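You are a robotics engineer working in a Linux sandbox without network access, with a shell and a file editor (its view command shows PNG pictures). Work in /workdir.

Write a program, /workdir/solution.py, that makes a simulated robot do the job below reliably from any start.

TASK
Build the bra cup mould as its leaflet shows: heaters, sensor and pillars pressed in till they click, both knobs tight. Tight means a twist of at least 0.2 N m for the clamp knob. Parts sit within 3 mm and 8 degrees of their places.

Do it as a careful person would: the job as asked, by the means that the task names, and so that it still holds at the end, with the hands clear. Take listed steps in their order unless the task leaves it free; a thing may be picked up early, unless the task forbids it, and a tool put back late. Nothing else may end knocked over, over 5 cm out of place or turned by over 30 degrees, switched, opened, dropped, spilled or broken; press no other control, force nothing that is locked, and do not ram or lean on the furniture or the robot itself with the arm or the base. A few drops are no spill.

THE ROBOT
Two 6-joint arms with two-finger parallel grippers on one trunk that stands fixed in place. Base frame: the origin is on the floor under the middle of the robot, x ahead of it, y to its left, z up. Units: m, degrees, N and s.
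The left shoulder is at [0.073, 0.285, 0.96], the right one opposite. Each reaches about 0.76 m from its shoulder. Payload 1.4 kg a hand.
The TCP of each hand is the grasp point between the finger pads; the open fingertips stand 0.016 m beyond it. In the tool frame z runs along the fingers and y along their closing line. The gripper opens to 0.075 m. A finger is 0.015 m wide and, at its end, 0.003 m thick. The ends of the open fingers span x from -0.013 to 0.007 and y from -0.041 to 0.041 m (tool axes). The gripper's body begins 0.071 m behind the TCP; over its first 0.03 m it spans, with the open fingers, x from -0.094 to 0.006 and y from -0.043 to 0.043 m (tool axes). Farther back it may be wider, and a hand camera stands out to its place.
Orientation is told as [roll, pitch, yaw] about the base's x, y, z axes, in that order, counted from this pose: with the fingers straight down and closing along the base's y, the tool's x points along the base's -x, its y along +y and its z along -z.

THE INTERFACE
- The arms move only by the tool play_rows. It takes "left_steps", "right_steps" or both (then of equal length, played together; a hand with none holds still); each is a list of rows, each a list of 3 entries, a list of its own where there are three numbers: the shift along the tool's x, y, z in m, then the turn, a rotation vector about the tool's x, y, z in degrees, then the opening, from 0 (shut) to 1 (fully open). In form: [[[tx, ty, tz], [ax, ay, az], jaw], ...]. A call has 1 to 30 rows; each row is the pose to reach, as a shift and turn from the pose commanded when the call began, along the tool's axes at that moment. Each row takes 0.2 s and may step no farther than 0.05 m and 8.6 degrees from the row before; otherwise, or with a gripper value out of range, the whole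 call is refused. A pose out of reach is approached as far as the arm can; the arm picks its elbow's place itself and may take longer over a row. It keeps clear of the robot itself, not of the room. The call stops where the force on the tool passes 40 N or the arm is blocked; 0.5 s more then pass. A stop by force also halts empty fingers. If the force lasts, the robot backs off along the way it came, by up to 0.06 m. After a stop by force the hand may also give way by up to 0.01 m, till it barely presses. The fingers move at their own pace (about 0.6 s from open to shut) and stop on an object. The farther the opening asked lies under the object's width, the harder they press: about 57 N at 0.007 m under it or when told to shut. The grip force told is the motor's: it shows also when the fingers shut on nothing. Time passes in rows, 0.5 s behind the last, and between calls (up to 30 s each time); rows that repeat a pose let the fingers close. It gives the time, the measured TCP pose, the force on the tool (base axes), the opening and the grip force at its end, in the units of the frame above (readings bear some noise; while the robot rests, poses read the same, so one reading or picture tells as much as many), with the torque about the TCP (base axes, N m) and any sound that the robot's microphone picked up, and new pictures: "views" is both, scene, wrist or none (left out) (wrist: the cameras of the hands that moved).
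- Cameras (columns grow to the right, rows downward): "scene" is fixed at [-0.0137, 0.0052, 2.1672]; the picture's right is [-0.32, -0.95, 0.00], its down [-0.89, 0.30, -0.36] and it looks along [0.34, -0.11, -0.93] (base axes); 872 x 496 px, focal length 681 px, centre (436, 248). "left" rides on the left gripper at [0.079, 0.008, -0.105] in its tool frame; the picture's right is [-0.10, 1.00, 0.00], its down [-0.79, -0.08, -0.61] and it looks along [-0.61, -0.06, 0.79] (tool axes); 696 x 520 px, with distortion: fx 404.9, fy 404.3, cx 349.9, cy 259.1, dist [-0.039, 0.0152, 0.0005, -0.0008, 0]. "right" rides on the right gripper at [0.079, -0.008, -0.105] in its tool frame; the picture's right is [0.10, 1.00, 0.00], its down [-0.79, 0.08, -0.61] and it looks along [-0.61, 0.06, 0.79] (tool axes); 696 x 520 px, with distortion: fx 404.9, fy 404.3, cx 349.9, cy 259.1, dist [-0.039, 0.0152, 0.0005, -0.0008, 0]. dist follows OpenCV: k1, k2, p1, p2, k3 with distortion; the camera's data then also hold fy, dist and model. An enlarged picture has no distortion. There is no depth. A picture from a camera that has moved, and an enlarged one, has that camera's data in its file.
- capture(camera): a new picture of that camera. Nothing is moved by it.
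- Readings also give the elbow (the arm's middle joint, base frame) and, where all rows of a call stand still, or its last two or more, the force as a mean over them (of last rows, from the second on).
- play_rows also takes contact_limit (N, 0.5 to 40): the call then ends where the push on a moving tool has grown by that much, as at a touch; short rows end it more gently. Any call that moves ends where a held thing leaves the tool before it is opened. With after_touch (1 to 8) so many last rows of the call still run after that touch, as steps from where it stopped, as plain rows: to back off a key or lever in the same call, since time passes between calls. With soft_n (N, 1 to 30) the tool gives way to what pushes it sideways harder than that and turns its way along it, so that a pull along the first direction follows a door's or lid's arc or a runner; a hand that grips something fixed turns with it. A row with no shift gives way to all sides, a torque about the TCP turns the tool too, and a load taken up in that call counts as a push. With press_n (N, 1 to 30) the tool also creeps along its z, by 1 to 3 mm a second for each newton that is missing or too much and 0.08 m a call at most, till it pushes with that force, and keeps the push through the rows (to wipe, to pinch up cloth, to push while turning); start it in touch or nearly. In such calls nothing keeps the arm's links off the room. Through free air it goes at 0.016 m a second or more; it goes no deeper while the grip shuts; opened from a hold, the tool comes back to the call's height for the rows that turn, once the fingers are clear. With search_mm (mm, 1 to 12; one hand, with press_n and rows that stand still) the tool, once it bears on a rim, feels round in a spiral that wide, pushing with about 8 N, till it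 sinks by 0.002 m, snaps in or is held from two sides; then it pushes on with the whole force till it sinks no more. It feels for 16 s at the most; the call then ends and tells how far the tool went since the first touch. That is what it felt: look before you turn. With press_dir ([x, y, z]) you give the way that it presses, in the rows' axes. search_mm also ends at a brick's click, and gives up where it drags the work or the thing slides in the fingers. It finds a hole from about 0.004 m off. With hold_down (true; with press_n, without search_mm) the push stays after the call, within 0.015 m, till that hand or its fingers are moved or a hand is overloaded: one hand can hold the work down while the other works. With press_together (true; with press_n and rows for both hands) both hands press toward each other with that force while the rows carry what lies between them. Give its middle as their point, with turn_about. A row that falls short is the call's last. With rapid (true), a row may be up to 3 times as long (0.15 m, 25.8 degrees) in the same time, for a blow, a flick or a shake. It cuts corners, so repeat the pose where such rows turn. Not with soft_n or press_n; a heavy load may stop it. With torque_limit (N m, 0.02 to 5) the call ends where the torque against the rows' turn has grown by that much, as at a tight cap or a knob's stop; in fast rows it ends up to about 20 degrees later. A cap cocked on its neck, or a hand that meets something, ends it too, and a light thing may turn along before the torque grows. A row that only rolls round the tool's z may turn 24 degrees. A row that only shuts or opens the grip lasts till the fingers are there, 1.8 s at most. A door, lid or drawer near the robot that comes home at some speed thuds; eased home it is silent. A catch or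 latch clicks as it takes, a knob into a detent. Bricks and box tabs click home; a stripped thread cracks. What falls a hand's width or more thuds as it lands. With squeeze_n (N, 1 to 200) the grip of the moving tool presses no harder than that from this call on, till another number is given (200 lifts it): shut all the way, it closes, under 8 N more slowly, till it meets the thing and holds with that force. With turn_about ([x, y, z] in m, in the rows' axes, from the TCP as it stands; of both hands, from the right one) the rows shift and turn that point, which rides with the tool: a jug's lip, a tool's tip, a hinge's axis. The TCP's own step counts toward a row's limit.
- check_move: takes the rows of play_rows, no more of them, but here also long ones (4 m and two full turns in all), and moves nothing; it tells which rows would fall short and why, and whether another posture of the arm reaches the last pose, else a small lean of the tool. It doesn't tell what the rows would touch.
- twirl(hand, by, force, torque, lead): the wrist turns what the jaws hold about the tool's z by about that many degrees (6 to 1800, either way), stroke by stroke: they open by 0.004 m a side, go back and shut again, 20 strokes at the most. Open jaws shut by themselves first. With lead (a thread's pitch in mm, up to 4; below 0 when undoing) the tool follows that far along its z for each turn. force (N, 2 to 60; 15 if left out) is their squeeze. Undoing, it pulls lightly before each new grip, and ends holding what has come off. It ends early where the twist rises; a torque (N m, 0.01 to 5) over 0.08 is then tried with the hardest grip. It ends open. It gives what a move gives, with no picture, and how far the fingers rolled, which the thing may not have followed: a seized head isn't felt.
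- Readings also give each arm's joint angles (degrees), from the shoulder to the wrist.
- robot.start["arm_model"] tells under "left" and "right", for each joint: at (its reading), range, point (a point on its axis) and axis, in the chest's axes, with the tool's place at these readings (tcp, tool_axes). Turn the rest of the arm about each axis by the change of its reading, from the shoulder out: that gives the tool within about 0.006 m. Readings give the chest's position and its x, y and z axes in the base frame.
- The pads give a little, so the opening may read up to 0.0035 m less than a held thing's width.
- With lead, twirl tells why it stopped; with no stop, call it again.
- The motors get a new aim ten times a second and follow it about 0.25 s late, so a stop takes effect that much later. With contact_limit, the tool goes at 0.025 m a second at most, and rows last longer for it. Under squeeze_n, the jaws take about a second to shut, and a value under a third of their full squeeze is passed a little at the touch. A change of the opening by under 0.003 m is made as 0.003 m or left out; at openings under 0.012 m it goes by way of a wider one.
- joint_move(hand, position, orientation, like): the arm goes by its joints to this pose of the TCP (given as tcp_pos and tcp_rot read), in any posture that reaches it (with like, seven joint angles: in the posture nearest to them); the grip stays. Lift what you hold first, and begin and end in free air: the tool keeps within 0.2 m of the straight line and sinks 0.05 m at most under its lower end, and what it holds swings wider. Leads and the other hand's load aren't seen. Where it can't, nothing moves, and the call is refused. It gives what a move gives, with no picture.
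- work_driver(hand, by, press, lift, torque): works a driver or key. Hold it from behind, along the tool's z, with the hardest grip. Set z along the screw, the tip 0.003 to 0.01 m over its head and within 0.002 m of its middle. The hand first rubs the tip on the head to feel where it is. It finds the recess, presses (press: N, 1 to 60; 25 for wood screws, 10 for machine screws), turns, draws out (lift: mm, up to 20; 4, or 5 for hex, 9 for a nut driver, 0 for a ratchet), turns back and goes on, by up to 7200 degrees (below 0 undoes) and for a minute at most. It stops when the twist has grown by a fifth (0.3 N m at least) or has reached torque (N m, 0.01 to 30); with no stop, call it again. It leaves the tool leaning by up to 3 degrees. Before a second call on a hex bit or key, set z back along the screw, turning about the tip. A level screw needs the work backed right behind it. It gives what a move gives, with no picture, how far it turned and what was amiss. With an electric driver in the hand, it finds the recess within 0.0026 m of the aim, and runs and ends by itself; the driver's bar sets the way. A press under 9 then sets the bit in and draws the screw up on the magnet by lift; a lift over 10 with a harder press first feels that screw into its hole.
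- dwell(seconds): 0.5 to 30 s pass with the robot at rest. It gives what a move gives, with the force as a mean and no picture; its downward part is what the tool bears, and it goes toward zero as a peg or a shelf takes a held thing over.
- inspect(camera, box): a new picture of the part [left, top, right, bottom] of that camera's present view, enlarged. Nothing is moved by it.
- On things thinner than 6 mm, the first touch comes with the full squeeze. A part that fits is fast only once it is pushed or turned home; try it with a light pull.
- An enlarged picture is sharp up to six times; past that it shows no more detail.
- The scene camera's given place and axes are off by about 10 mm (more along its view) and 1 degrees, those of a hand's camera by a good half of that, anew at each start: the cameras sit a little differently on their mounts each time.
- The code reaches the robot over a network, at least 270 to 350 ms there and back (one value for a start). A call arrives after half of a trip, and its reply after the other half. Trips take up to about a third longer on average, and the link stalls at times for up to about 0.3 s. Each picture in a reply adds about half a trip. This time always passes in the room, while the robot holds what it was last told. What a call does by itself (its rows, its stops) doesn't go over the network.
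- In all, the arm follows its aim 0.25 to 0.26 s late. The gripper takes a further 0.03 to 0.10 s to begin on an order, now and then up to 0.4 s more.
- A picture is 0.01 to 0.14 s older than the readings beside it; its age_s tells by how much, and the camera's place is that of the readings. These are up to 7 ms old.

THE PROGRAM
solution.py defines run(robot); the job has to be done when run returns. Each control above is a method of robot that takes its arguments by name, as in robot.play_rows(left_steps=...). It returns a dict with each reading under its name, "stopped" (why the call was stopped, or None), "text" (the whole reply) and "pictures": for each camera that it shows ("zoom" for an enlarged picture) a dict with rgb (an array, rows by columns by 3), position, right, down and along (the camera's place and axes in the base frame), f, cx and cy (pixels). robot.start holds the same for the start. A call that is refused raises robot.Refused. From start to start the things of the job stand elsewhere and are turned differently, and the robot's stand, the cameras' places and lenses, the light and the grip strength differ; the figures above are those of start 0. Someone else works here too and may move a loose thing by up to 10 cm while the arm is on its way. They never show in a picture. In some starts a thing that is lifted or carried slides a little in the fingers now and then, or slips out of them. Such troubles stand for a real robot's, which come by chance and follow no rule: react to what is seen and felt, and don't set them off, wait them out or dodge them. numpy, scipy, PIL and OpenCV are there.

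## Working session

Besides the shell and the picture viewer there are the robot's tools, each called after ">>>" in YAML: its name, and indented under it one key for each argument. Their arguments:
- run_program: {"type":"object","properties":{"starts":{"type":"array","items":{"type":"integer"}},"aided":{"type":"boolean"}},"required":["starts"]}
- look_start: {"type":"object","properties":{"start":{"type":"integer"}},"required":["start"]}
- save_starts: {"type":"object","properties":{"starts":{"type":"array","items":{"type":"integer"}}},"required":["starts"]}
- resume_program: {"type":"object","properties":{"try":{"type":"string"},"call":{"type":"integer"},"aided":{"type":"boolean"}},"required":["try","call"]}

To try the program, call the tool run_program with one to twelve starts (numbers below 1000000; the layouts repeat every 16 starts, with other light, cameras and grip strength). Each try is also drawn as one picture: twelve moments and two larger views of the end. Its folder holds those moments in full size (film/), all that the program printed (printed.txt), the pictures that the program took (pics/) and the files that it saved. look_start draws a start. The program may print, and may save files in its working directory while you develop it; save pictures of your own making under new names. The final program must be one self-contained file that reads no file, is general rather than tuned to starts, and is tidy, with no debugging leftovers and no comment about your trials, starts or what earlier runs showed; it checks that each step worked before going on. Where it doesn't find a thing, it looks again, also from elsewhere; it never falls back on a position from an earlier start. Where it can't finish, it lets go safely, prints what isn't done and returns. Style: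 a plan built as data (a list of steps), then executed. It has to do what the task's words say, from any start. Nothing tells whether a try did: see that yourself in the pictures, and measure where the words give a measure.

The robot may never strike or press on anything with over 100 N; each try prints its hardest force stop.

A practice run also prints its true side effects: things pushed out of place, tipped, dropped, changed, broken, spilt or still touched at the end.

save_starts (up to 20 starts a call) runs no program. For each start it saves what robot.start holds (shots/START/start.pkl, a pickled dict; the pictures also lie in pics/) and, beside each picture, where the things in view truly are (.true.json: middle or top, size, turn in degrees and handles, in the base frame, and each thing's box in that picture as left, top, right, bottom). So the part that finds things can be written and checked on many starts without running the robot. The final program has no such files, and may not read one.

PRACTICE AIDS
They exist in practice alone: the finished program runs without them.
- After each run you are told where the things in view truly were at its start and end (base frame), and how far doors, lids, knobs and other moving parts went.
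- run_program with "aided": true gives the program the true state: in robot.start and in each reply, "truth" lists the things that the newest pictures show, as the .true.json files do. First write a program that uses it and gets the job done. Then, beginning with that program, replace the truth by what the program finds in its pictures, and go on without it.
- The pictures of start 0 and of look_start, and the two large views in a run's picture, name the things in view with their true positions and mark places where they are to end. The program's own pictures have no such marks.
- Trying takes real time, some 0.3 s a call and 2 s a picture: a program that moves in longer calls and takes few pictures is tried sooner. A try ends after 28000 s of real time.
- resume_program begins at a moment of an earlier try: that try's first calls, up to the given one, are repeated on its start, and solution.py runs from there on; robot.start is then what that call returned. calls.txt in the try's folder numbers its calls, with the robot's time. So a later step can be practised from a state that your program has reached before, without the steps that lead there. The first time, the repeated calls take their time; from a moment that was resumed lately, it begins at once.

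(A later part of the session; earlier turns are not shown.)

View /workdir/tmp/z0.png

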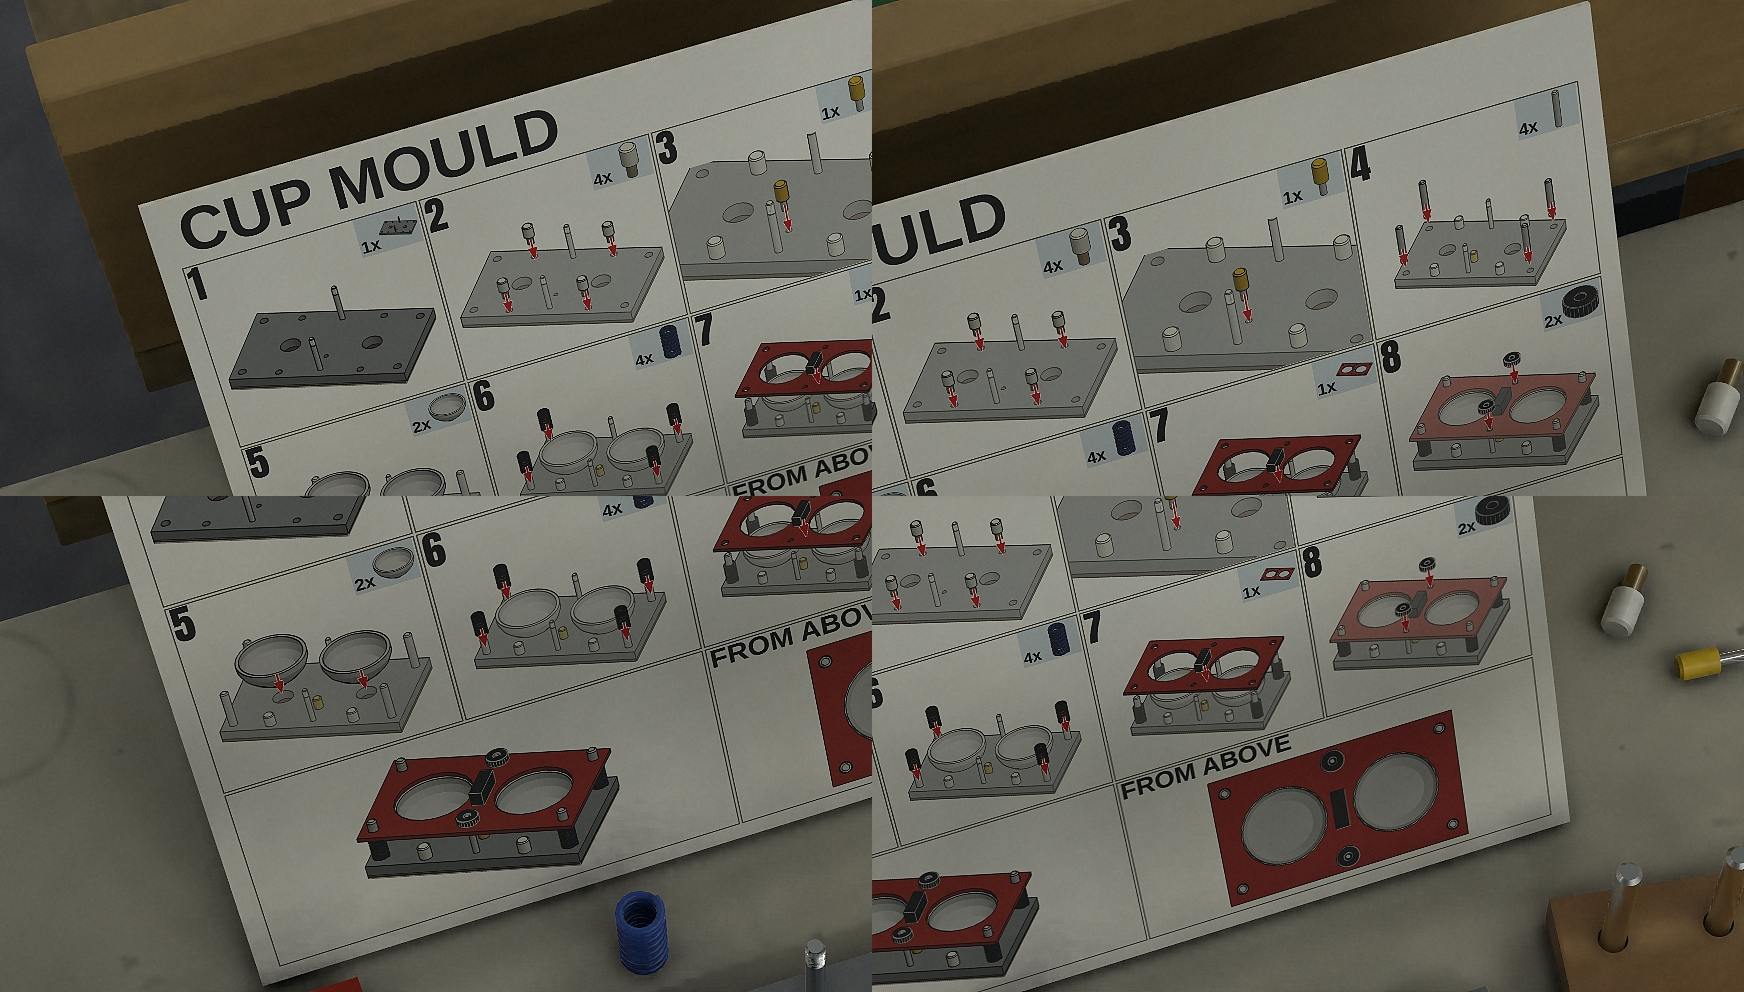

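View /workdir/tmp/z1.png

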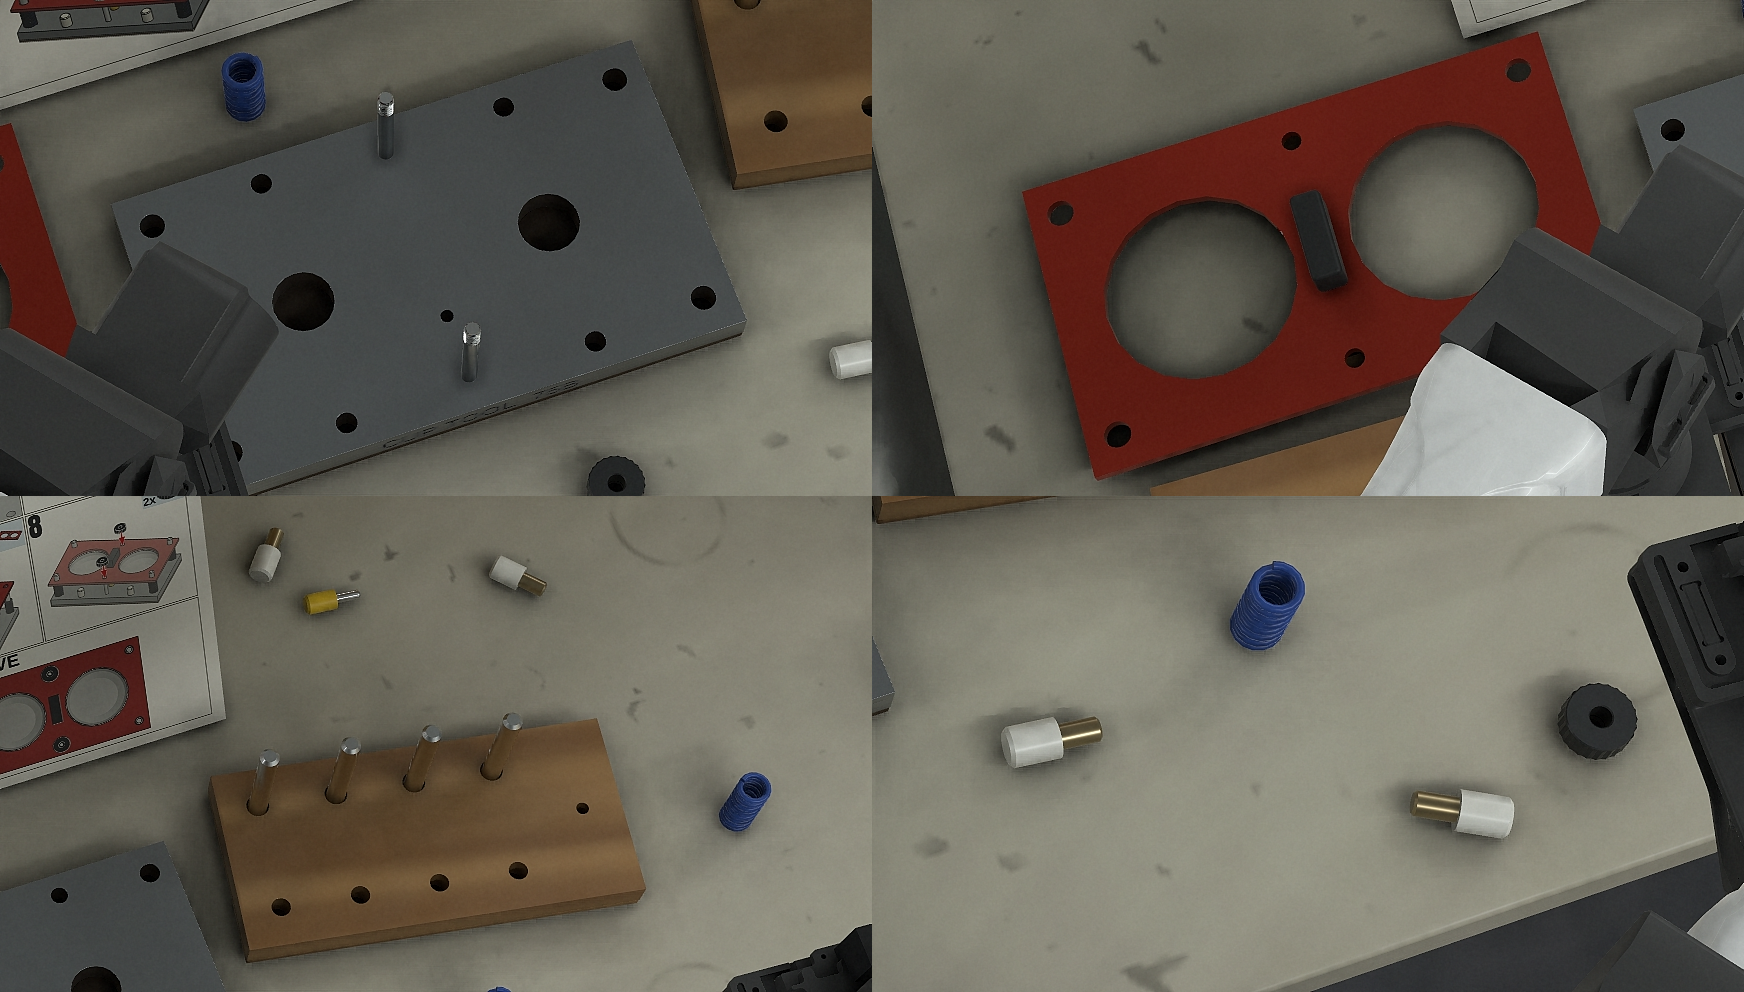

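View /workdir/runs/002_start0/film.png

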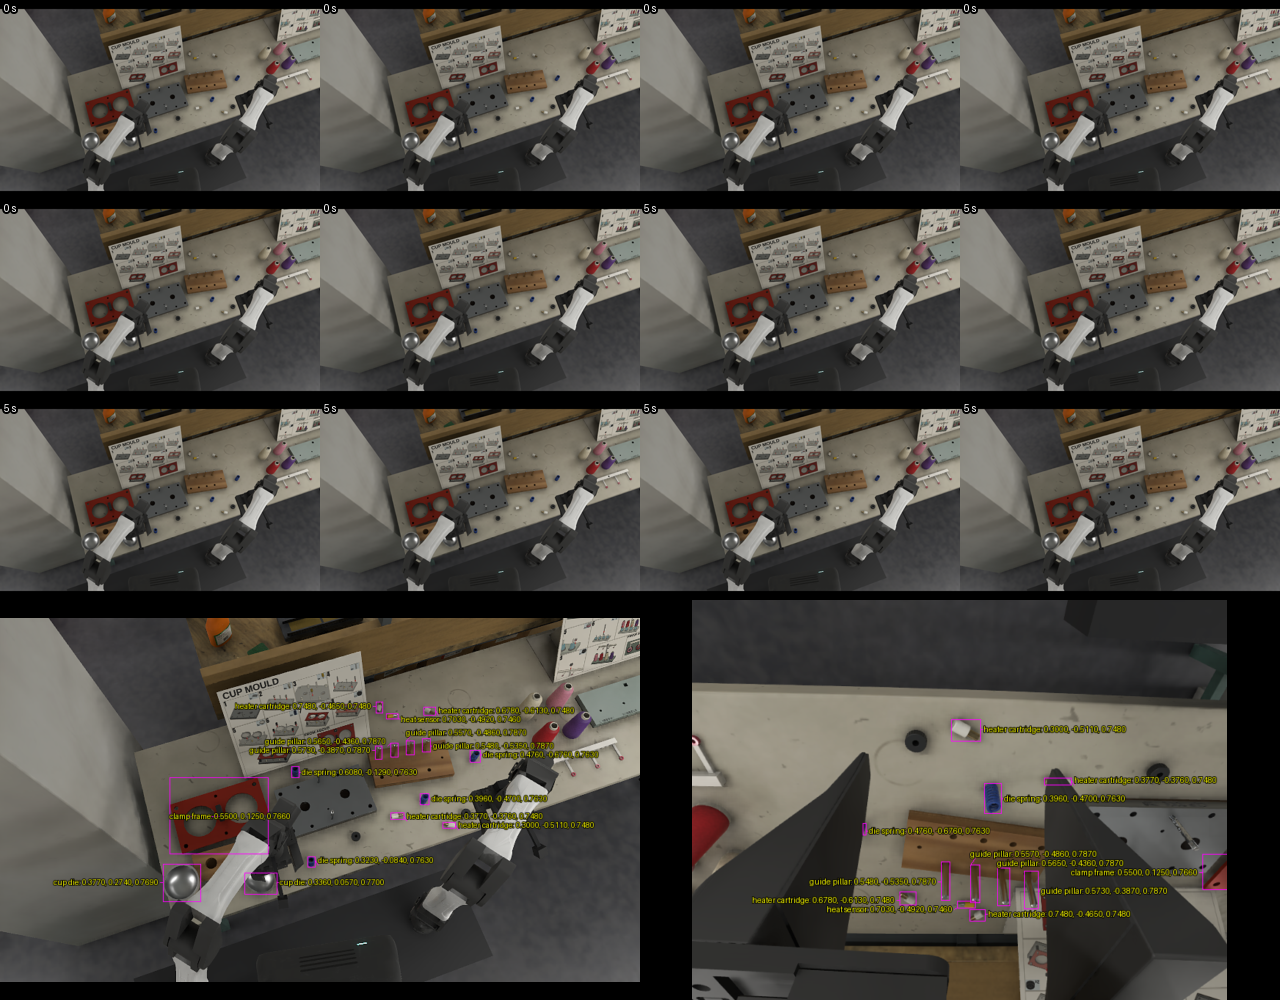

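```bash
cd /workdir; cat > tmp/cams.py <<'E'
import pickle,numpy as np
from scipy.spatial.transform import Rotation as Ro
np.set_printoptions(precision=4,suppress=True,linewidth=200)
R0=np.diag([-1.,1,-1])
for s in range(16):
    st=pickle.load(open(f'shots/{s}/start.pkl','rb'))
    for h in ['left','right']:
        p=st['pictures'][h]
        R=Ro.from_euler('xyz',st[h+'_tcp_rot'],degrees=True).as_matrix()@R0
        t=np.array(st[h+'_tcp_pos'])
        print(s,h,R.T@(p['position']-t),R.T@p['along'],R.T@p['right'],p['f'],p['cx'],p['cy'],p['rgb'].shape,p.get('dist'),p.get('model'))
for s in [0,3,8]:
    st=pickle.load(open(f'shots/{s}/start.pkl','rb'))
    for h in ['left','right']:
        m=st['arm_model'][h]; print(s,h,m['at'],m['axis'][0],m['axis'][6],m['point'][0],m['range'])
E
python3 tmp/cams.py
```

```text
0 left [ 0.0793  0.0077 -0.1042] [-0.6099 -0.0612  0.7902] [-0.0989  0.9951  0.0007] 404.9 349.9 259.1 (520, 696, 3) [-0.039   0.0152  0.0005 -0.0008  0.    ] radial
0 right [ 0.079  -0.0079 -0.1053] [-0.6088  0.0585  0.7911] [0.0966 0.9953 0.0009] 404.9 349.9 259.1 (520, 696, 3) [-0.039   0.0152  0.0005 -0.0008  0.    ] radial
1 left [ 0.0795  0.0084 -0.1041] [-0.6098 -0.0612  0.7901] [-0.0981  0.9952  0.0014] 404.9 349.9 259.1 (520, 696, 3) [-0.039   0.0152  0.0005 -0.0008  0.    ] radial
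1 right [ 0.0791 -0.0078 -0.1053] [-0.6099  0.0585  0.7904] [0.0979 0.9952 0.0018] 404.9 349.9 259.1 (520, 696, 3) [-0.039   0.0152  0.0005 -0.0008  0.    ] radial
2 left [ 0.0796  0.0083 -0.1041] [-0.6095 -0.0594  0.7905] [-0.0974  0.9952 -0.0003] 404.9 349.9 259.1 (520, 696, 3) [-0.039   0.0152  0.0005 -0.0008  0.    ] radial
2 right [ 0.0791 -0.0079 -0.1051] [-0.6092  0.0599  0.7908] [ 0.0975  0.9953 -0.0005] 404.9 349.9 259.1 (520, 696, 3) [-0.039   0.0152  0.0005 -0.0008  0.    ] radial
3 left [ 0.0783  0.0077 -0.1041] [-0.6099 -0.0603  0.7903] [-0.0975  0.9952  0.0007] 404.9 349.9 259.1 (520, 696, 3) [-0.039   0.0152  0.0005 -0.0008  0.    ] radial
3 right [ 0.0795 -0.0077 -0.1054] [-0.61    0.0601  0.7902] [ 0.0978  0.9953 -0.0001] 404.9 349.9 259.1 (520, 696, 3) [-0.039   0.0152  0.0005 -0.0008  0.    ] radial
4 left [ 0.0785  0.0077 -0.1042] [-0.6083 -0.0602  0.7915] [-0.0979  0.9951  0.0005] 404.9 349.9 259.1 (520, 696, 3) [-0.039   0.0152  0.0005 -0.0008  0.    ] radial
4 right [ 0.0794 -0.0072 -0.1051] [-0.6089  0.0572  0.7911] [0.0967 0.9954 0.0023] 404.9 349.9 259.1 (520, 696, 3) [-0.039   0.0152  0.0005 -0.0008  0.    ] radial
5 left [ 0.08    0.008  -0.1042] [-0.6101 -0.0579  0.7902] [-0.0968  0.9953 -0.0017] 404.9 349.9 259.1 (520, 696, 3) [-0.039   0.0152  0.0005 -0.0008  0.    ] radial
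5 right [ 0.0789 -0.0082 -0.1054] [-0.6093  0.0612  0.7904] [ 0.0985  0.9952 -0.0011] 404.9 349.9 259.1 (520, 696, 3) [-0.039   0.0152  0.0005 -0.0008  0.    ] radial
6 left [ 0.0792  0.0085 -0.1044] [-0.6093 -0.0591  0.7907] [-0.0967  0.9953  0.    ] 404.9 349.9 259.1 (520, 696, 3) [-0.039   0.0152  0.0005 -0.0008  0.    ] radial
6 right [ 0.0789 -0.0081 -0.1051] [-0.6085  0.061   0.7912] [ 0.0986  0.9951 -0.0009] 404.9 349.9 259.1 (520, 696, 3) [-0.039   0.0152  0.0005 -0.0008  0.    ] radial
7 left [ 0.0795  0.0084 -0.1042] [-0.6081 -0.0598  0.7916] [-0.0971  0.9953  0.0007] 404.9 349.9 259.1 (520, 696, 3) [-0.039   0.0152  0.0005 -0.0008  0.    ] radial
7 right [ 0.0792 -0.008  -0.1051] [-0.6079  0.0585  0.7918] [0.0966 0.9953 0.0005] 404.9 349.9 259.1 (520, 696, 3) [-0.039   0.0152  0.0005 -0.0008  0.    ] radial
8 left [ 0.0787  0.0079 -0.1044] [-0.6083 -0.0588  0.7915] [-0.0959  0.9953  0.0002] 404.9 349.9 259.1 (520, 696, 3) [-0.039   0.0152  0.0005 -0.0008  0.    ] radial
8 right [ 0.0795 -0.0072 -0.1049] [-0.6091  0.0601  0.7908] [0.0996 0.995  0.0012] 404.9 349.9 259.1 (520, 696, 3) [-0.039   0.0152  0.0005 -0.0008  0.    ] radial
9 left [ 0.0798  0.0073 -0.1041] [-0.6092 -0.0578  0.7909] [-0.0957  0.9954 -0.0011] 404.9 349.9 259.1 (520, 696, 3) [-0.039   0.0152  0.0005 -0.0008  0.    ] radial
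9 right [ 0.079  -0.0075 -0.1048] [-0.6091  0.0615  0.7907] [ 0.0984  0.9951 -0.0016] 404.9 349.9 259.1 (520, 696, 3) [-0.039   0.0152  0.0005 -0.0008  0.    ] radial
10 left [ 0.0796  0.0076 -0.1044] [-0.6096 -0.059   0.7905] [-0.0972  0.9953 -0.0007] 404.9 349.9 259.1 (520, 696, 3) [-0.039   0.0152  0.0005 -0.0008  0.    ] radial
10 right [ 0.0791 -0.0078 -0.1054] [-0.61    0.0607  0.79  ] [ 0.0978  0.9952 -0.001 ] 404.9 349.9 259.1 (520, 696, 3) [-0.039   0.0152  0.0005 -0.0008  0.    ] radial
11 left [ 0.0796  0.0082 -0.1044] [-0.6088 -0.0598  0.791 ] [-0.0986  0.9951 -0.0008] 404.9 349.9 259.1 (520, 696, 3) [-0.039   0.0152  0.0005 -0.0008  0.    ] radial
11 right [ 0.0793 -0.008  -0.1053] [-0.6088  0.0592  0.7911] [0.0967 0.9953 0.0001] 404.9 349.9 259.1 (520, 696, 3) [-0.039   0.0152  0.0005 -0.0008  0.    ] radial
12 left [ 0.0794  0.0075 -0.1044] [-0.6091 -0.0612  0.7908] [-0.0981  0.9952  0.0014] 404.9 349.9 259.1 (520, 696, 3) [-0.039   0.0152  0.0005 -0.0008  0.    ] radial
12 right [ 0.0788 -0.0078 -0.1051] [-0.6087  0.0582  0.7912] [0.0959 0.9954 0.0006] 404.9 349.9 259.1 (520, 696, 3) [-0.039   0.0152  0.0005 -0.0008  0.    ] radial
13 left [ 0.0794  0.0082 -0.1042] [-0.6096 -0.0588  0.7905] [-0.0972  0.9953 -0.0008] 404.9 349.9 259.1 (520, 696, 3) [-0.039   0.0152  0.0005 -0.0008  0.    ] radial
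13 right [ 0.0793 -0.008  -0.105 ] [-0.6105  0.0597  0.7899] [ 0.0971  0.9952 -0.0003] 404.9 349.9 259.1 (520, 696, 3) [-0.039   0.0152  0.0005 -0.0008  0.    ] radial
14 left [ 0.0799  0.0083 -0.1042] [-0.6092 -0.0602  0.7907] [-0.0973  0.9953  0.0008] 404.9 349.9 259.1 (520, 696, 3) [-0.039   0.0152  0.0005 -0.0008  0.    ] radial
14 right [ 0.0792 -0.0082 -0.105 ] [-0.6087  0.0603  0.7911] [0.0985 0.9952 0.    ] 404.9 349.9 259.1 (520, 696, 3) [-0.039   0.0152  0.0005 -0.0008  0.    ] radial
15 left [ 0.0795  0.0073 -0.1039] [-0.6098 -0.0583  0.7905] [-0.0977  0.9952 -0.0018] 404.9 349.9 259.1 (520, 696, 3) [-0.039   0.0152  0.0005 -0.0008  0.    ] radial
15 right [ 0.0785 -0.0074 -0.1054] [-0.6088  0.06    0.791 ] [ 0.0961  0.9953 -0.0014] 404.9 349.9 259.1 (520, 696, 3) [-0.039   0.0152  0.0005 -0.0008  0.    ] radial
0 left [47.99, 24.5, 0.0, 78.59, 76.33, 90.33, 47.75] [0.0, 0.0, -1.0] [-0.0111, 0.0037, 0.9999] [0.06, 0.3, -0.0409] [[-148.0, 173.0], [-88.0, 118.0], [0.0, 0.0], [2.0, 175.0], [-88.0, 88.0], [2.0, 178.0], [-118.0, 118.0]]
0 right [-53.62, 2.37, 0.0, 94.19, 82.47, 90.89, -53.44] [0.0, 0.0, 1.0] [-0.0026, -0.0228, -0.9997] [0.06, -0.3, -0.0409] [[-148.0, 173.0], [-88.0, 118.0], [0.0, 0.0], [2.0, 175.0], [-88.0, 88.0], [2.0, 178.0], [-118.0, 118.0]]
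3 left [49.3, 26.96, 0.0, 74.95, 77.51, 89.89, 48.98] [0.0, 0.0, -1.0] [-0.0051, 0.0089, 0.9999] [0.06, 0.3, -0.0409] [[-148.0, 173.0], [-88.0, 118.0], [0.0, 0.0], [2.0, 175.0], [-88.0, 88.0], [2.0, 178.0], [-118.0, 118.0]]
3 right [-12.45, 6.16, 0.0, 102.15, 70.82, 90.58, -13.06] [0.0, 0.0, 1.0] [0.0127, -0.0132, -0.9998] [0.06, -0.3, -0.0409] [[-148.0, 173.0], [-88.0, 118.0], [0.0, 0.0], [2.0, 175.0], [-88.0, 88.0], [2.0, 178.0], [-118.0, 118.0]]
8 left [42.17, 13.76, 0.0, 81.15, 84.64, 90.51, 41.99] [0.0, 0.0, -1.0] [-0.0117, -0.0013, 0.9999] [0.06, 0.3, -0.0409] [[-148.0, 173.0], [-88.0, 118.0], [0.0, 0.0], [2.0, 175.0], [-88.0, 88.0], [2.0, 178.0], [-118.0, 118.0]]
8 right [9.92, 19.56, 0.0, 85.91, 74.43, 89.55, 9.88] [0.0, 0.0, 1.0] [0.0004, 0.008, -1.0] [0.06, -0.3, -0.0409] [[-148.0, 173.0], [-88.0, 118.0], [0.0, 0.0], [2.0, 175.0], [-88.0, 88.0], [2.0, 178.0], [-118.0, 118.0]]
```

```bash
mkdir -p /workdir/dev; cd /workdir; cat > dev/kin.py <<'E'
import numpy as np
from scipy.spatial.transform import Rotation as Ro
R0=np.diag([-1.,1,-1])
BASE={'left':np.array([0.06,0.3,0.96]),'right':np.array([0.06,-0.3,0.96])}
L0,L1,L2,L3,L4,LX,BEND=0.02,0.264,0.2522,0.074,0.1667,0.044,np.radians(13.76)
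LO=np.radians([-148,-88,2,-88,2,-118.]); HI=np.radians([173,118,175,88,178,118.])
def rx(a): c,s=np.cos(a),np.sin(a); return np.array([[1,0,0],[0,c,-s],[0,s,c]])
def ry(a): c,s=np.cos(a),np.sin(a); return np.array([[c,0,s],[0,1,0],[-s,0,c]])
def rz(a): c,s=np.cos(a),np.sin(a); return np.array([[c,-s,0],[s,c,0],[0,0,1]])
def fk(h,q):
    sg=1 if h=='right' else -1
    A=rz(sg*q[0]); p=BASE[h]+A@[L0,0,0]
    p=p+A@ry(q[1])@[0,0,L1]
    p=p+A@ry(q[1]+q[2]-BEND)@[0,0,L2]
    B=A@ry(q[1]+q[2]+q[3])
    p=p+B@[0,0,L3]
    R=B@rx(sg*(q[4]-np.pi/2))@rz(sg*q[5])
    return p+R@[LX,0,L4],R
def ik(h,p,R):
    sg=1 if h=='right' else -1
    W=p-R@[LX,0,L4]-BASE[h]
    az=np.arctan2(W[1],W[0]); r=np.hypot(W[0],W[1])-L0
    M=rz(-az)@R
    z=M[:,2]
    pitch=np.arctan2(z[0],z[2])%(2*np.pi)
    yaw=-np.arcsin(np.clip(z[1],-1,1))
    N=rx(-yaw)@ry(-pitch)@M
    roll=np.arctan2(N[1,0],N[0,0])
    a=r-L3*np.sin(pitch); b=W[2]-L3*np.cos(pitch)
    d=np.hypot(a,b)
    c=(d*d-L1*L1-L2*L2)/(2*L1*L2)
    if abs(c)>1: return None
    e=np.arccos(c)
    q2=np.arctan2(a,b)-np.arctan2(L2*np.sin(e),L1+L2*np.cos(e))
    q3=e+BEND
    return np.array([sg*az,q2,q3,pitch-q2-q3,np.pi/2+sg*yaw,sg*roll])
def ok(q,m=0): return q is not None and np.all(q>LO+m) and np.all(q<HI-m)
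def q6(j): j=np.radians(j); return j[[0,1,3,4,5,6]]
def pose(r,h): return np.array(r[h+'_tcp_pos']),Ro.from_euler('xyz',r[h+'_tcp_rot'],degrees=True).as_matrix()@R0
E
cat > tmp/t.py <<'E'
import sys; sys.path.insert(0,'dev')
from kin import *
import pickle
np.set_printoptions(precision=4,suppress=True,linewidth=200)
for s in range(0,16,3):
    st=pickle.load(open(f'shots/{s}/start.pkl','rb'))
    for h in ['left','right']:
        m=st['arm_model'][h]
        p,R=fk(h,q6(m['at']))
        print(h,p-m['tcp']-[0,0,.96],np.degrees(Ro.from_matrix(R.T@np.array(m['tool_axes']).T).as_rotvec()), np.degrees(ik(h,p,R)-q6(m['at'])))
# reach table: closing line horizontal, tilt th toward azimuth ph (rel. radial to the target), camera below / above
for z in (0.77,0.84):
  for above in (0,1):
    print('z',z,'camera above' if above else 'camera below')
    for th in (0,20,30,40,45,50,60,70,80,90):
        row=[]
        for ph in range(0,181,15):
            best=0
            R=rz(np.radians(ph))@ry(-np.radians(th))@R0@rz(np.pi*above)
            for d in np.arange(0.2,0.8,0.005):
                q=ik('right',np.array([0.06+d,-0.3,z]),R)
                if ok(q,np.radians(3)) and q[2]>BEND+np.radians(15): best=d
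            row.append(best)
        print(th,np.round(row,3), 'cam dz %.3f'%(R@[0.079,0,-0.105])[2])
E
python3 tmp/t.py
```

```text
left [-0.      0.     -0.0004] [ 0.0004 -0.0022 -0.0005] [-0. -0.  0. -0.  0. -0.]
right [-0.     -0.     -0.0004] [-0.0025  0.007   0.0015] [ 0.  0.  0. -0.  0.  0.]
left [ 0.     -0.     -0.0004] [-0.0007  0.0012 -0.0026] [-0.  0.  0. -0.  0. -0.]
right [-0.     -0.     -0.0003] [ 0.0043 -0.0015  0.001 ] [ 0. -0. -0.  0.  0.  0.]
left [ 0.      0.     -0.0004] [ 0.0042  0.0051 -0.0009] [ 0. -0.  0. -0.  0. -0.]
right [-0.     -0.     -0.0004] [ 0.0037 -0.0054  0.0022] [-0. -0. -0.  0.  0. -0.]
left [-0.0001 -0.     -0.0004] [0.0013 0.001  0.0007] [ 0.  0. -0.  0.  0.  0.]
right [-0.0001 -0.     -0.0004] [-0.0014  0.002  -0.0005] [ 0. -0. -0.  0.  0.  0.]
left [-0.      0.     -0.0004] [ 0.0031  0.0045 -0.0034] [-0. -0.  0.  0.  0.  0.]
right [-0.     -0.     -0.0004] [-0.0039 -0.0078 -0.0035] [ 0. -0.  0.  0.  0.  0.]
left [-0.      0.     -0.0004] [-0.0036  0.0013  0.0052] [ 0. -0. -0.  0.  0. -0.]
right [-0.      0.     -0.0004] [-0.002   0.0053  0.0025] [ 0. -0.  0. -0.  0.  0.]
z 0.77 camera below
0 [0.485 0.485 0.49  0.495 0.505 0.515 0.525 0.535 0.455 0.    0.    0.    0.   ] cam dz 0.105
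20 [0.57  0.565 0.56  0.555 0.545 0.535 0.525 0.515 0.    0.    0.    0.    0.   ] cam dz 0.072
30 [0.61  0.605 0.6   0.585 0.565 0.545 0.52  0.5   0.    0.    0.    0.    0.   ] cam dz 0.051
40 [0.65  0.645 0.635 0.615 0.585 0.55  0.515 0.    0.    0.    0.    0.    0.   ] cam dz 0.030
45 [0.67  0.665 0.65  0.625 0.595 0.55  0.51  0.    0.    0.    0.    0.    0.   ] cam dz 0.018
50 [0.685 0.68  0.665 0.64  0.6   0.555 0.5   0.    0.    0.    0.    0.    0.   ] cam dz 0.007
60 [0.715 0.71  0.69  0.66  0.615 0.555 0.    0.    0.    0.    0.    0.    0.   ] cam dz -0.016
70 [0.735 0.73  0.71  0.68  0.635 0.55  0.    0.    0.    0.    0.    0.    0.   ] cam dz -0.038
80 [0.75 0.74 0.72 0.69 0.65 0.53 0.   0.   0.   0.   0.   0.   0.  ] cam dz -0.060
90 [0.75  0.74  0.72  0.69  0.645 0.    0.    0.    0.    0.    0.    0.    0.   ] cam dz -0.079
z 0.77 camera above
0 [0.    0.    0.    0.    0.455 0.535 0.525 0.515 0.505 0.495 0.49  0.485 0.485] cam dz 0.105
20 [0.    0.    0.    0.245 0.58  0.55  0.515 0.485 0.455 0.43  0.41  0.4   0.395] cam dz 0.126
30 [0.    0.    0.    0.285 0.595 0.55  0.505 0.465 0.425 0.39  0.365 0.35  0.345] cam dz 0.130
40 [0.    0.    0.    0.305 0.605 0.55  0.495 0.44  0.385 0.34  0.31  0.295 0.29 ] cam dz 0.131
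45 [0.    0.    0.    0.31  0.61  0.545 0.485 0.42  0.36  0.315 0.285 0.27  0.265] cam dz 0.130
50 [0.    0.    0.    0.315 0.61  0.545 0.475 0.4   0.335 0.29  0.26  0.245 0.24 ] cam dz 0.128
60 [0.    0.    0.22  0.305 0.555 0.535 0.445 0.345 0.28  0.235 0.21  0.2   0.   ] cam dz 0.121
70 [0.    0.    0.215 0.285 0.47  0.52  0.38  0.28  0.22  0.    0.    0.    0.   ] cam dz 0.110
80 [0.    0.    0.205 0.26  0.395 0.49  0.275 0.205 0.    0.    0.    0.    0.   ] cam dz 0.096
90 [0.    0.    0.    0.215 0.28  0.23  0.    0.    0.    0.    0.    0.    0.   ] cam dz 0.079
z 0.84 camera below
0 [0.47  0.47  0.475 0.485 0.49  0.5   0.515 0.525 0.455 0.    0.    0.    0.   ] cam dz 0.105
20 [0.555 0.555 0.55  0.545 0.535 0.525 0.515 0.495 0.    0.    0.    0.    0.   ] cam dz 0.072
30 [0.6   0.595 0.59  0.575 0.555 0.53  0.51  0.47  0.    0.    0.    0.    0.   ] cam dz 0.051
40 [0.64  0.64  0.625 0.605 0.575 0.54  0.5   0.    0.    0.    0.    0.    0.   ] cam dz 0.030
45 [0.66  0.655 0.645 0.62  0.585 0.54  0.49  0.    0.    0.    0.    0.    0.   ] cam dz 0.018
50 [0.68  0.675 0.66  0.635 0.595 0.545 0.48  0.    0.    0.    0.    0.    0.   ] cam dz 0.007
60 [0.715 0.71  0.69  0.66  0.615 0.545 0.    0.    0.    0.    0.    0.    0.   ] cam dz -0.016
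70 [0.74  0.735 0.715 0.685 0.635 0.545 0.    0.    0.    0.    0.    0.    0.   ] cam dz -0.038
80 [0.755 0.75  0.73  0.7   0.655 0.53  0.    0.    0.    0.    0.    0.    0.   ] cam dz -0.060
90 [0.765 0.755 0.735 0.705 0.665 0.    0.    0.    0.    0.    0.    0.    0.   ] cam dz -0.079
z 0.84 camera above
0 [0.    0.    0.    0.    0.455 0.525 0.515 0.5   0.49  0.485 0.475 0.47  0.47 ] cam dz 0.105
20 [0.    0.    0.    0.245 0.57  0.54  0.505 0.47  0.435 0.405 0.385 0.37  0.365] cam dz 0.126
30 [0.    0.    0.    0.285 0.59  0.545 0.5   0.445 0.395 0.355 0.325 0.31  0.305] cam dz 0.130
40 [0.    0.    0.    0.305 0.6   0.545 0.485 0.415 0.35  0.3   0.27  0.255 0.25 ] cam dz 0.131
45 [0.    0.    0.    0.31  0.605 0.545 0.48  0.395 0.325 0.275 0.245 0.23  0.225] cam dz 0.130
50 [0.    0.    0.    0.315 0.615 0.545 0.465 0.37  0.295 0.25  0.22  0.205 0.2  ] cam dz 0.128
60 [0.    0.    0.    0.305 0.555 0.54  0.43  0.31  0.235 0.    0.    0.    0.   ] cam dz 0.121
70 [0.    0.    0.    0.285 0.47  0.535 0.35  0.24  0.    0.    0.    0.    0.   ] cam dz 0.110
80 [0.    0.    0.    0.26  0.395 0.51  0.24  0.    0.    0.    0.    0.    0.   ] cam dz 0.096
90 [0.    0.    0.    0.215 0.265 0.21  0.    0.    0.    0.    0.    0.    0.   ] cam dz 0.079
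```

```bash
cd /workdir; sed -i 's/0.074,0.1667/0.074,0.1663/' dev/kin.py; cat > dev/lab.py <<'E'
import numpy as np, pickle, os, time
from kin import *
np.set_printoptions(precision=4,suppress=True,linewidth=200)
def tool(az,tilt,spin=0):
    return rz(np.radians(az))@ry(-np.radians(tilt))@R0@rz(np.radians(spin))
class Lab:
    def __init__(s,robot):
        s.r=robot; s.last=robot.start; s.log=[]; s.jaw={'left':1,'right':1}
        s.cmd={h:pose(robot.start,h) for h in ('left','right')}
        s.state=dict(robot.start)
    def call(s,name,**k):
        r=getattr(s.r,name)(**k)
        s.state.update({a:b for a,b in r.items() if a!='pictures'})
        s.log.append((name,k,{a:(b if a!='pictures' else {c:{x:y for x,y in p.items() if x!='rgb'} for c,p in b.items()}) for a,b in r.items()}))
        return r
    def pose(s,h): return pose(s.state,h)
    def go(s,h,p,R=None,jaw=None,step=0.04,astep=7,hold=0,frm=None,**k):
        p0,Ra=frm if frm is not None else s.pose(h)
        if R is None: R=Ra
        if jaw is not None: s.jaw[h]=jaw
        d=Ra.T@(np.array(p)-p0); w=np.degrees(Ro.from_matrix(Ra.T@R).as_rotvec())
        n=int(max(1,np.ceil(np.linalg.norm(d)/step),np.ceil(np.linalg.norm(w)/astep)))
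        if n+hold>30:
            s.go(h,(p0+p)/2,Ra@Ro.from_rotvec(np.radians(w/2)).as_matrix(),step=step,astep=astep,frm=frm)
            return s.go(h,p,R,step=step,astep=astep,hold=hold,**k)
        rows=[[list(d*i/n),list(w*i/n),s.jaw[h]] for i in range(1,n+1)]
        rows+=[rows[-1]]*hold
        r=s.call('play_rows',**{h+'_steps':rows},**k)
        pp,RR=s.pose(h)
        print(h,'t%.1f'%r['time'],'err',(pp-p)*1000,np.degrees(Ro.from_matrix(RR@R.T).as_rotvec()).round(1),'F',r[h+'_wrist_force'],'w',r[h+'_width'],r['stopped'])
        return r
    def save(s): pickle.dump(s.log,open('log.pkl','wb'))
    def zoom(s,cam,P,mag=6):
        c=s.r.start['pictures'][cam]
        v=np.array(P)-c['position']; u=np.array([v@c['right'],v@c['down']])/(v@c['along'])*c['f']+[c['cx'],c['cy']]
        H,W=c['rgb'].shape[:2]; w,hh=W/mag/2,H/mag/2
        u=np.clip(u,[w,hh],[W-w,H-hh])
        return s.call('inspect',camera=cam,box=[u[0]-w,u[1]-hh,u[0]+w,u[1]+hh])
E
cat > solution.py <<'E'
import sys,os
sys.path.insert(0,'/workdir/dev')
from lab import *
def run(robot):
    print(os.getcwd())
    L=Lab(robot)
    r=L.go('left',[0.25,0.35,1.0],tool(0,0))
    print(r['text'])
    r=L.go('right',[0.40,-0.2,0.92],tool(0,10),views='both')
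    print(r['text'])
    r=L.call('dwell',seconds=1); print(r['text'])
    L.zoom('scene',[0.45,-0.12,0.76],3)
    # a series of views of the plate
    for p,az,t in [([0.40,-0.12,0.90],20,10),([0.36,-0.12,0.88],0,0),([0.44,-0.12,0.88],20,0),([0.40,-0.15,0.88],20,30),([0.42,-0.12,0.88],40,45),([0.42,-0.10,0.88],-20,20),([0.42,-0.15,0.88],80,0)]:
        L.go('right',p,tool(az,t))
        L.go('right',p,tool(az,t),views='wrist')
    L.save()
E
```

```text
(no output)
```

>>> run_program:
  starts: [13]
  aided: true

```text
start 13: the program ran to its end; ended at 31 s after 18 calls; force stops 0; side effects: none; picture: runs/003_start13/film.png
truly, at the start (base frame, m): die spring middle [0.342, -0.397, 0.763], turned -179.0 degrees; die spring middle [0.613, -0.398, 0.763], turned 108.0 degrees; die spring middle [0.263, -0.427, 0.763], turned -54.0 degrees; die spring middle [0.378, -0.316, 0.763], turned 125.0 degrees; cup die middle [0.254, 0.343, 0.771], turned 87.0 degrees; cup die middle [0.267, 0.024, 0.768], turned -114.0 degrees; clamp frame middle [0.474, 0.259, 0.766], turned -94.0 degrees; guide pillar middle [0.524, -0.282, 0.787], turned -90.0 degrees; guide pillar middle [0.524, -0.332, 0.787], turned -90.0 degrees; guide pillar middle [0.524, -0.382, 0.787], turned -90.0 degrees; guide pillar middle [0.525, -0.432, 0.787], turned -90.0 degrees; heater cartridge middle [0.343, -0.444, 0.748], turned -104.0 degrees; heater cartridge middle [0.309, -0.107, 0.748], turned -39.0 degrees; heater cartridge middle [0.51, -0.56, 0.748], turned 134.0 degrees; heater cartridge middle [0.324, -0.243, 0.748], turned 158.0 degrees; heat sensor middle [0.676, -0.402, 0.746], turned -30.0 degrees
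truly, at the end (base frame, m): die spring middle [0.342, -0.397, 0.763], turned -179.0 degrees; die spring middle [0.613, -0.398, 0.763], turned 108.0 degrees; die spring middle [0.263, -0.427, 0.763], turned -54.0 degrees; die spring middle [0.378, -0.316, 0.763], turned 125.0 degrees; cup die middle [0.254, 0.343, 0.771], turned 87.0 degrees; cup die middle [0.267, 0.024, 0.768], turned -114.0 degrees; clamp frame middle [0.474, 0.259, 0.766], turned -94.0 degrees; guide pillar middle [0.524, -0.282, 0.787], turned -90.0 degrees; guide pillar middle [0.524, -0.332, 0.787], turned -90.0 degrees; guide pillar middle [0.524, -0.382, 0.787], turned -90.0 degrees; guide pillar middle [0.525, -0.432, 0.787], turned -90.0 degrees; heater cartridge middle [0.343, -0.444, 0.748], turned -104.0 degrees; heater cartridge middle [0.309, -0.107, 0.748], turned -39.0 degrees; heater cartridge middle [0.51, -0.56, 0.748], turned 134.0 degrees; heater cartridge middle [0.324, -0.243, 0.748], turned 158.0 degrees; heat sensor middle [0.676, -0.402, 0.746], turned -30.0 degrees
04, 0.05]
left_width: 0.075
left_grasp_force: 0.0
left_joint angles: [-12.0, -7.3, 0.0, 107.6, 80.2, 90.5, -11.9]
left_elbow: [0.0469, 0.2972, 1.2219]
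right_tcp_pos: [0.3967, -0.2007, 0.9219]
right_tcp_rot: [0.2, -9.6, 0.0]
right_wrist_force: [-1.0, 0.2, -1.3]
right_torque: [-0.02, 0.02, 0.01]
right_width: 0.075
right_grasp_force: 0.1
right_joint angles: [15.7, 18.9, 0.0, 94.8, 57.0, 92.4, 15.4]
right_elbow: [0.1621, -0.271, 1.21]
right joints allow a turn about the tool's z of: [100.0, -140.0]
chest position: [-0.0001, -0.0001, 0.9601]
chest axes: [[1.0, 0.0, 0.0], [0.0, 1.0, 0.0], [0.0, 0.0, 1.0]]
time: 6.4
left_tcp_pos: [0.2468, 0.3507, 0.9974]
left_tcp_rot: [0.4, 0.6, 0.1]
left_wrist_force: [0.0, -0.2, 0.7]
left_mean force: [0.06, -0.27, -0.78]
left_torque: [0.03, 0.01, 0.03]
left_width: 0.075
left_grasp_force: 0.0
left_joint angles: [-12.0, -7.3, 0.0, 107.6, 80.2, 90.5, -11.9]
left_elbow: [0.0469, 0.2972, 1.2219]
right_tcp_pos: [0.3967, -0.2002, 0.9218]
right_tcp_rot: [0.2, -9.6, 0.1]
right_wrist_force: [-0.8, -0.8, -0.5]
right_mean force: [-1.22, -0.59, -0.15]
right_torque: [0.01, -0.02, 0.0]
right_width: 0.075
right_grasp_force: 0.0
right_joint angles: [15.8, 18.9, 0.0, 94.8, 57.0, 92.4, 15.5]
right_elbow: [0.1621, -0.271, 1.21]
chest position: [-0.0001, -0.0001, 0.9601]
chest axes: [[1.0, 0.0, 0.0], [0.0, 1.0, 0.0], [0.0, 0.0, 1.0]]
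right t8.4 err [ 3.5 -2.  -0.2] [-0.5 -0.5 -1.1] F [-2.4, -2.8, -0.7] w 0.075 None
right t9.5 err [2.5 0.2 0.2] [ 0.2 -0.2  0.1] F [-1.5, -0.4, -0.7] w 0.075 None
right t11.3 err [4.  1.8 3.5] [ 0.3 -1.1  1. ] F [1.9, 0.5, 0.4] w 0.075 None
right t12.4 err [-1.4 -0.7 -0.6] [-0.1  0.2  0.3] F [1.0, 0.3, 0.9] w 0.075 None
right t14.0 err [-5.5  2.2 -3.3] [ 0.   0.2 -0.7] F [-1.0, 0.9, -0.2] w 0.075 None
right t15.1 err [ 0.3  0.4 -0.1] [-0.   0.1  0.2] F [-3.3, -1.6, -0.8] w 0.075 None
right t17.1 err [ 0.   0.3 -5. ] [-0.1  1.8 -0.1] F [2.1, 1.3, 1.1] w 0.075 None
right t18.2 err [-2.1 -1.2 -2.6] [0.2 0.3 0.3] F [0.8, 0.4, 0.4] w 0.075 None
right t20.0 err [ 2.4 -1.4  4.6] [-0.6 -0.9 -0.5] F [1.9, 1.7, -0.8] w 0.075 None
right t21.1 err [ 0.7 -0.4  3.4] [ 0.2 -0.5  0.1] F [0.1, -0.6, 1.7] w 0.075 None
right t24.2 err [-1.9 -0.8 -0.9] [0.8 0.  0.5] F [-2.7, -3.0, -0.2] w 0.075 None
right t25.3 err [-0.1  0.9 -0.2] [0.2 0.2 0.1] F [-0.4, 0.2, -0.1] w 0.075 None
right t29.3 err [0.5 1.4 0.6] [-0.6 -0.9 -0.6] F [-3.2, -2.0, -1.3] w 0.075 None
right t30.4 err [-1.9 -0.7  0. ] [-0.5  0.4  0.3] F [-1.1, 0.1, -0.6] w 0.075 None
```

```bash
cd /workdir; ls runs/003_start13 runs/003_start13/pics; head -5 runs/003_start13/printed.txt; cat > dev/mont.py <<'E'
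import sys
from PIL import Image, ImageDraw
def mont(fs,out,cols=3,scale=1.0):
    ims=[Image.open(f).convert('RGB') for f in fs]
    W=int(max(i.width for i in ims)*scale); H=int(max(i.height for i in ims)*scale)
    rows=(len(ims)+cols-1)//cols
    M=Image.new('RGB',(W*cols,H*rows))
    for i,im in enumerate(ims):
        im=im.resize((int(im.width*scale),int(im.height*scale)),Image.LANCZOS)
        ImageDraw.Draw(im).text((3,3),fs[i].split('/')[-1],fill=(255,255,0))
        M.paste(im,((i%cols)*W,(i//cols)*H))
    M.save(out)
if __name__=='__main__':
    mont(sys.argv[3:],'/workdir/tmp/m.png',int(sys.argv[1]),float(sys.argv[2]))
E
python3 dev/mont.py 3 0.8 $(ls runs/003_start13/pics/*.png | grep -v 000_)
```

```text
runs/003_start13:
calls.txt
film
film.png
log.pkl
pics
printed.txt
solution.py

runs/003_start13/pics:
000_left.json
000_left.png
000_right.json
000_right.png
000_scene.json
000_scene.png
002_right.json
002_right.png
002_scene.json
002_scene.png
004_zoom.json
004_zoom.png
006_right.json
006_right.png
009_right.json
009_right.png
011_right.json
011_right.png
014_right.json
014_right.png
016_right.json
016_right.png
019_right.json
019_right.png
022_right.json
022_right.png
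/workdir/runs/003_start13
left t2.3 err [-3.4  0.4 -2.8] [0.4 0.6 0.1] F [-0.7, -0.1, -1.5] w 0.075 None
time: 2.3
left_tcp_pos: [0.2466, 0.3504, 0.9972]
left_tcp_rot: [0.4, 0.6, 0.1]
```

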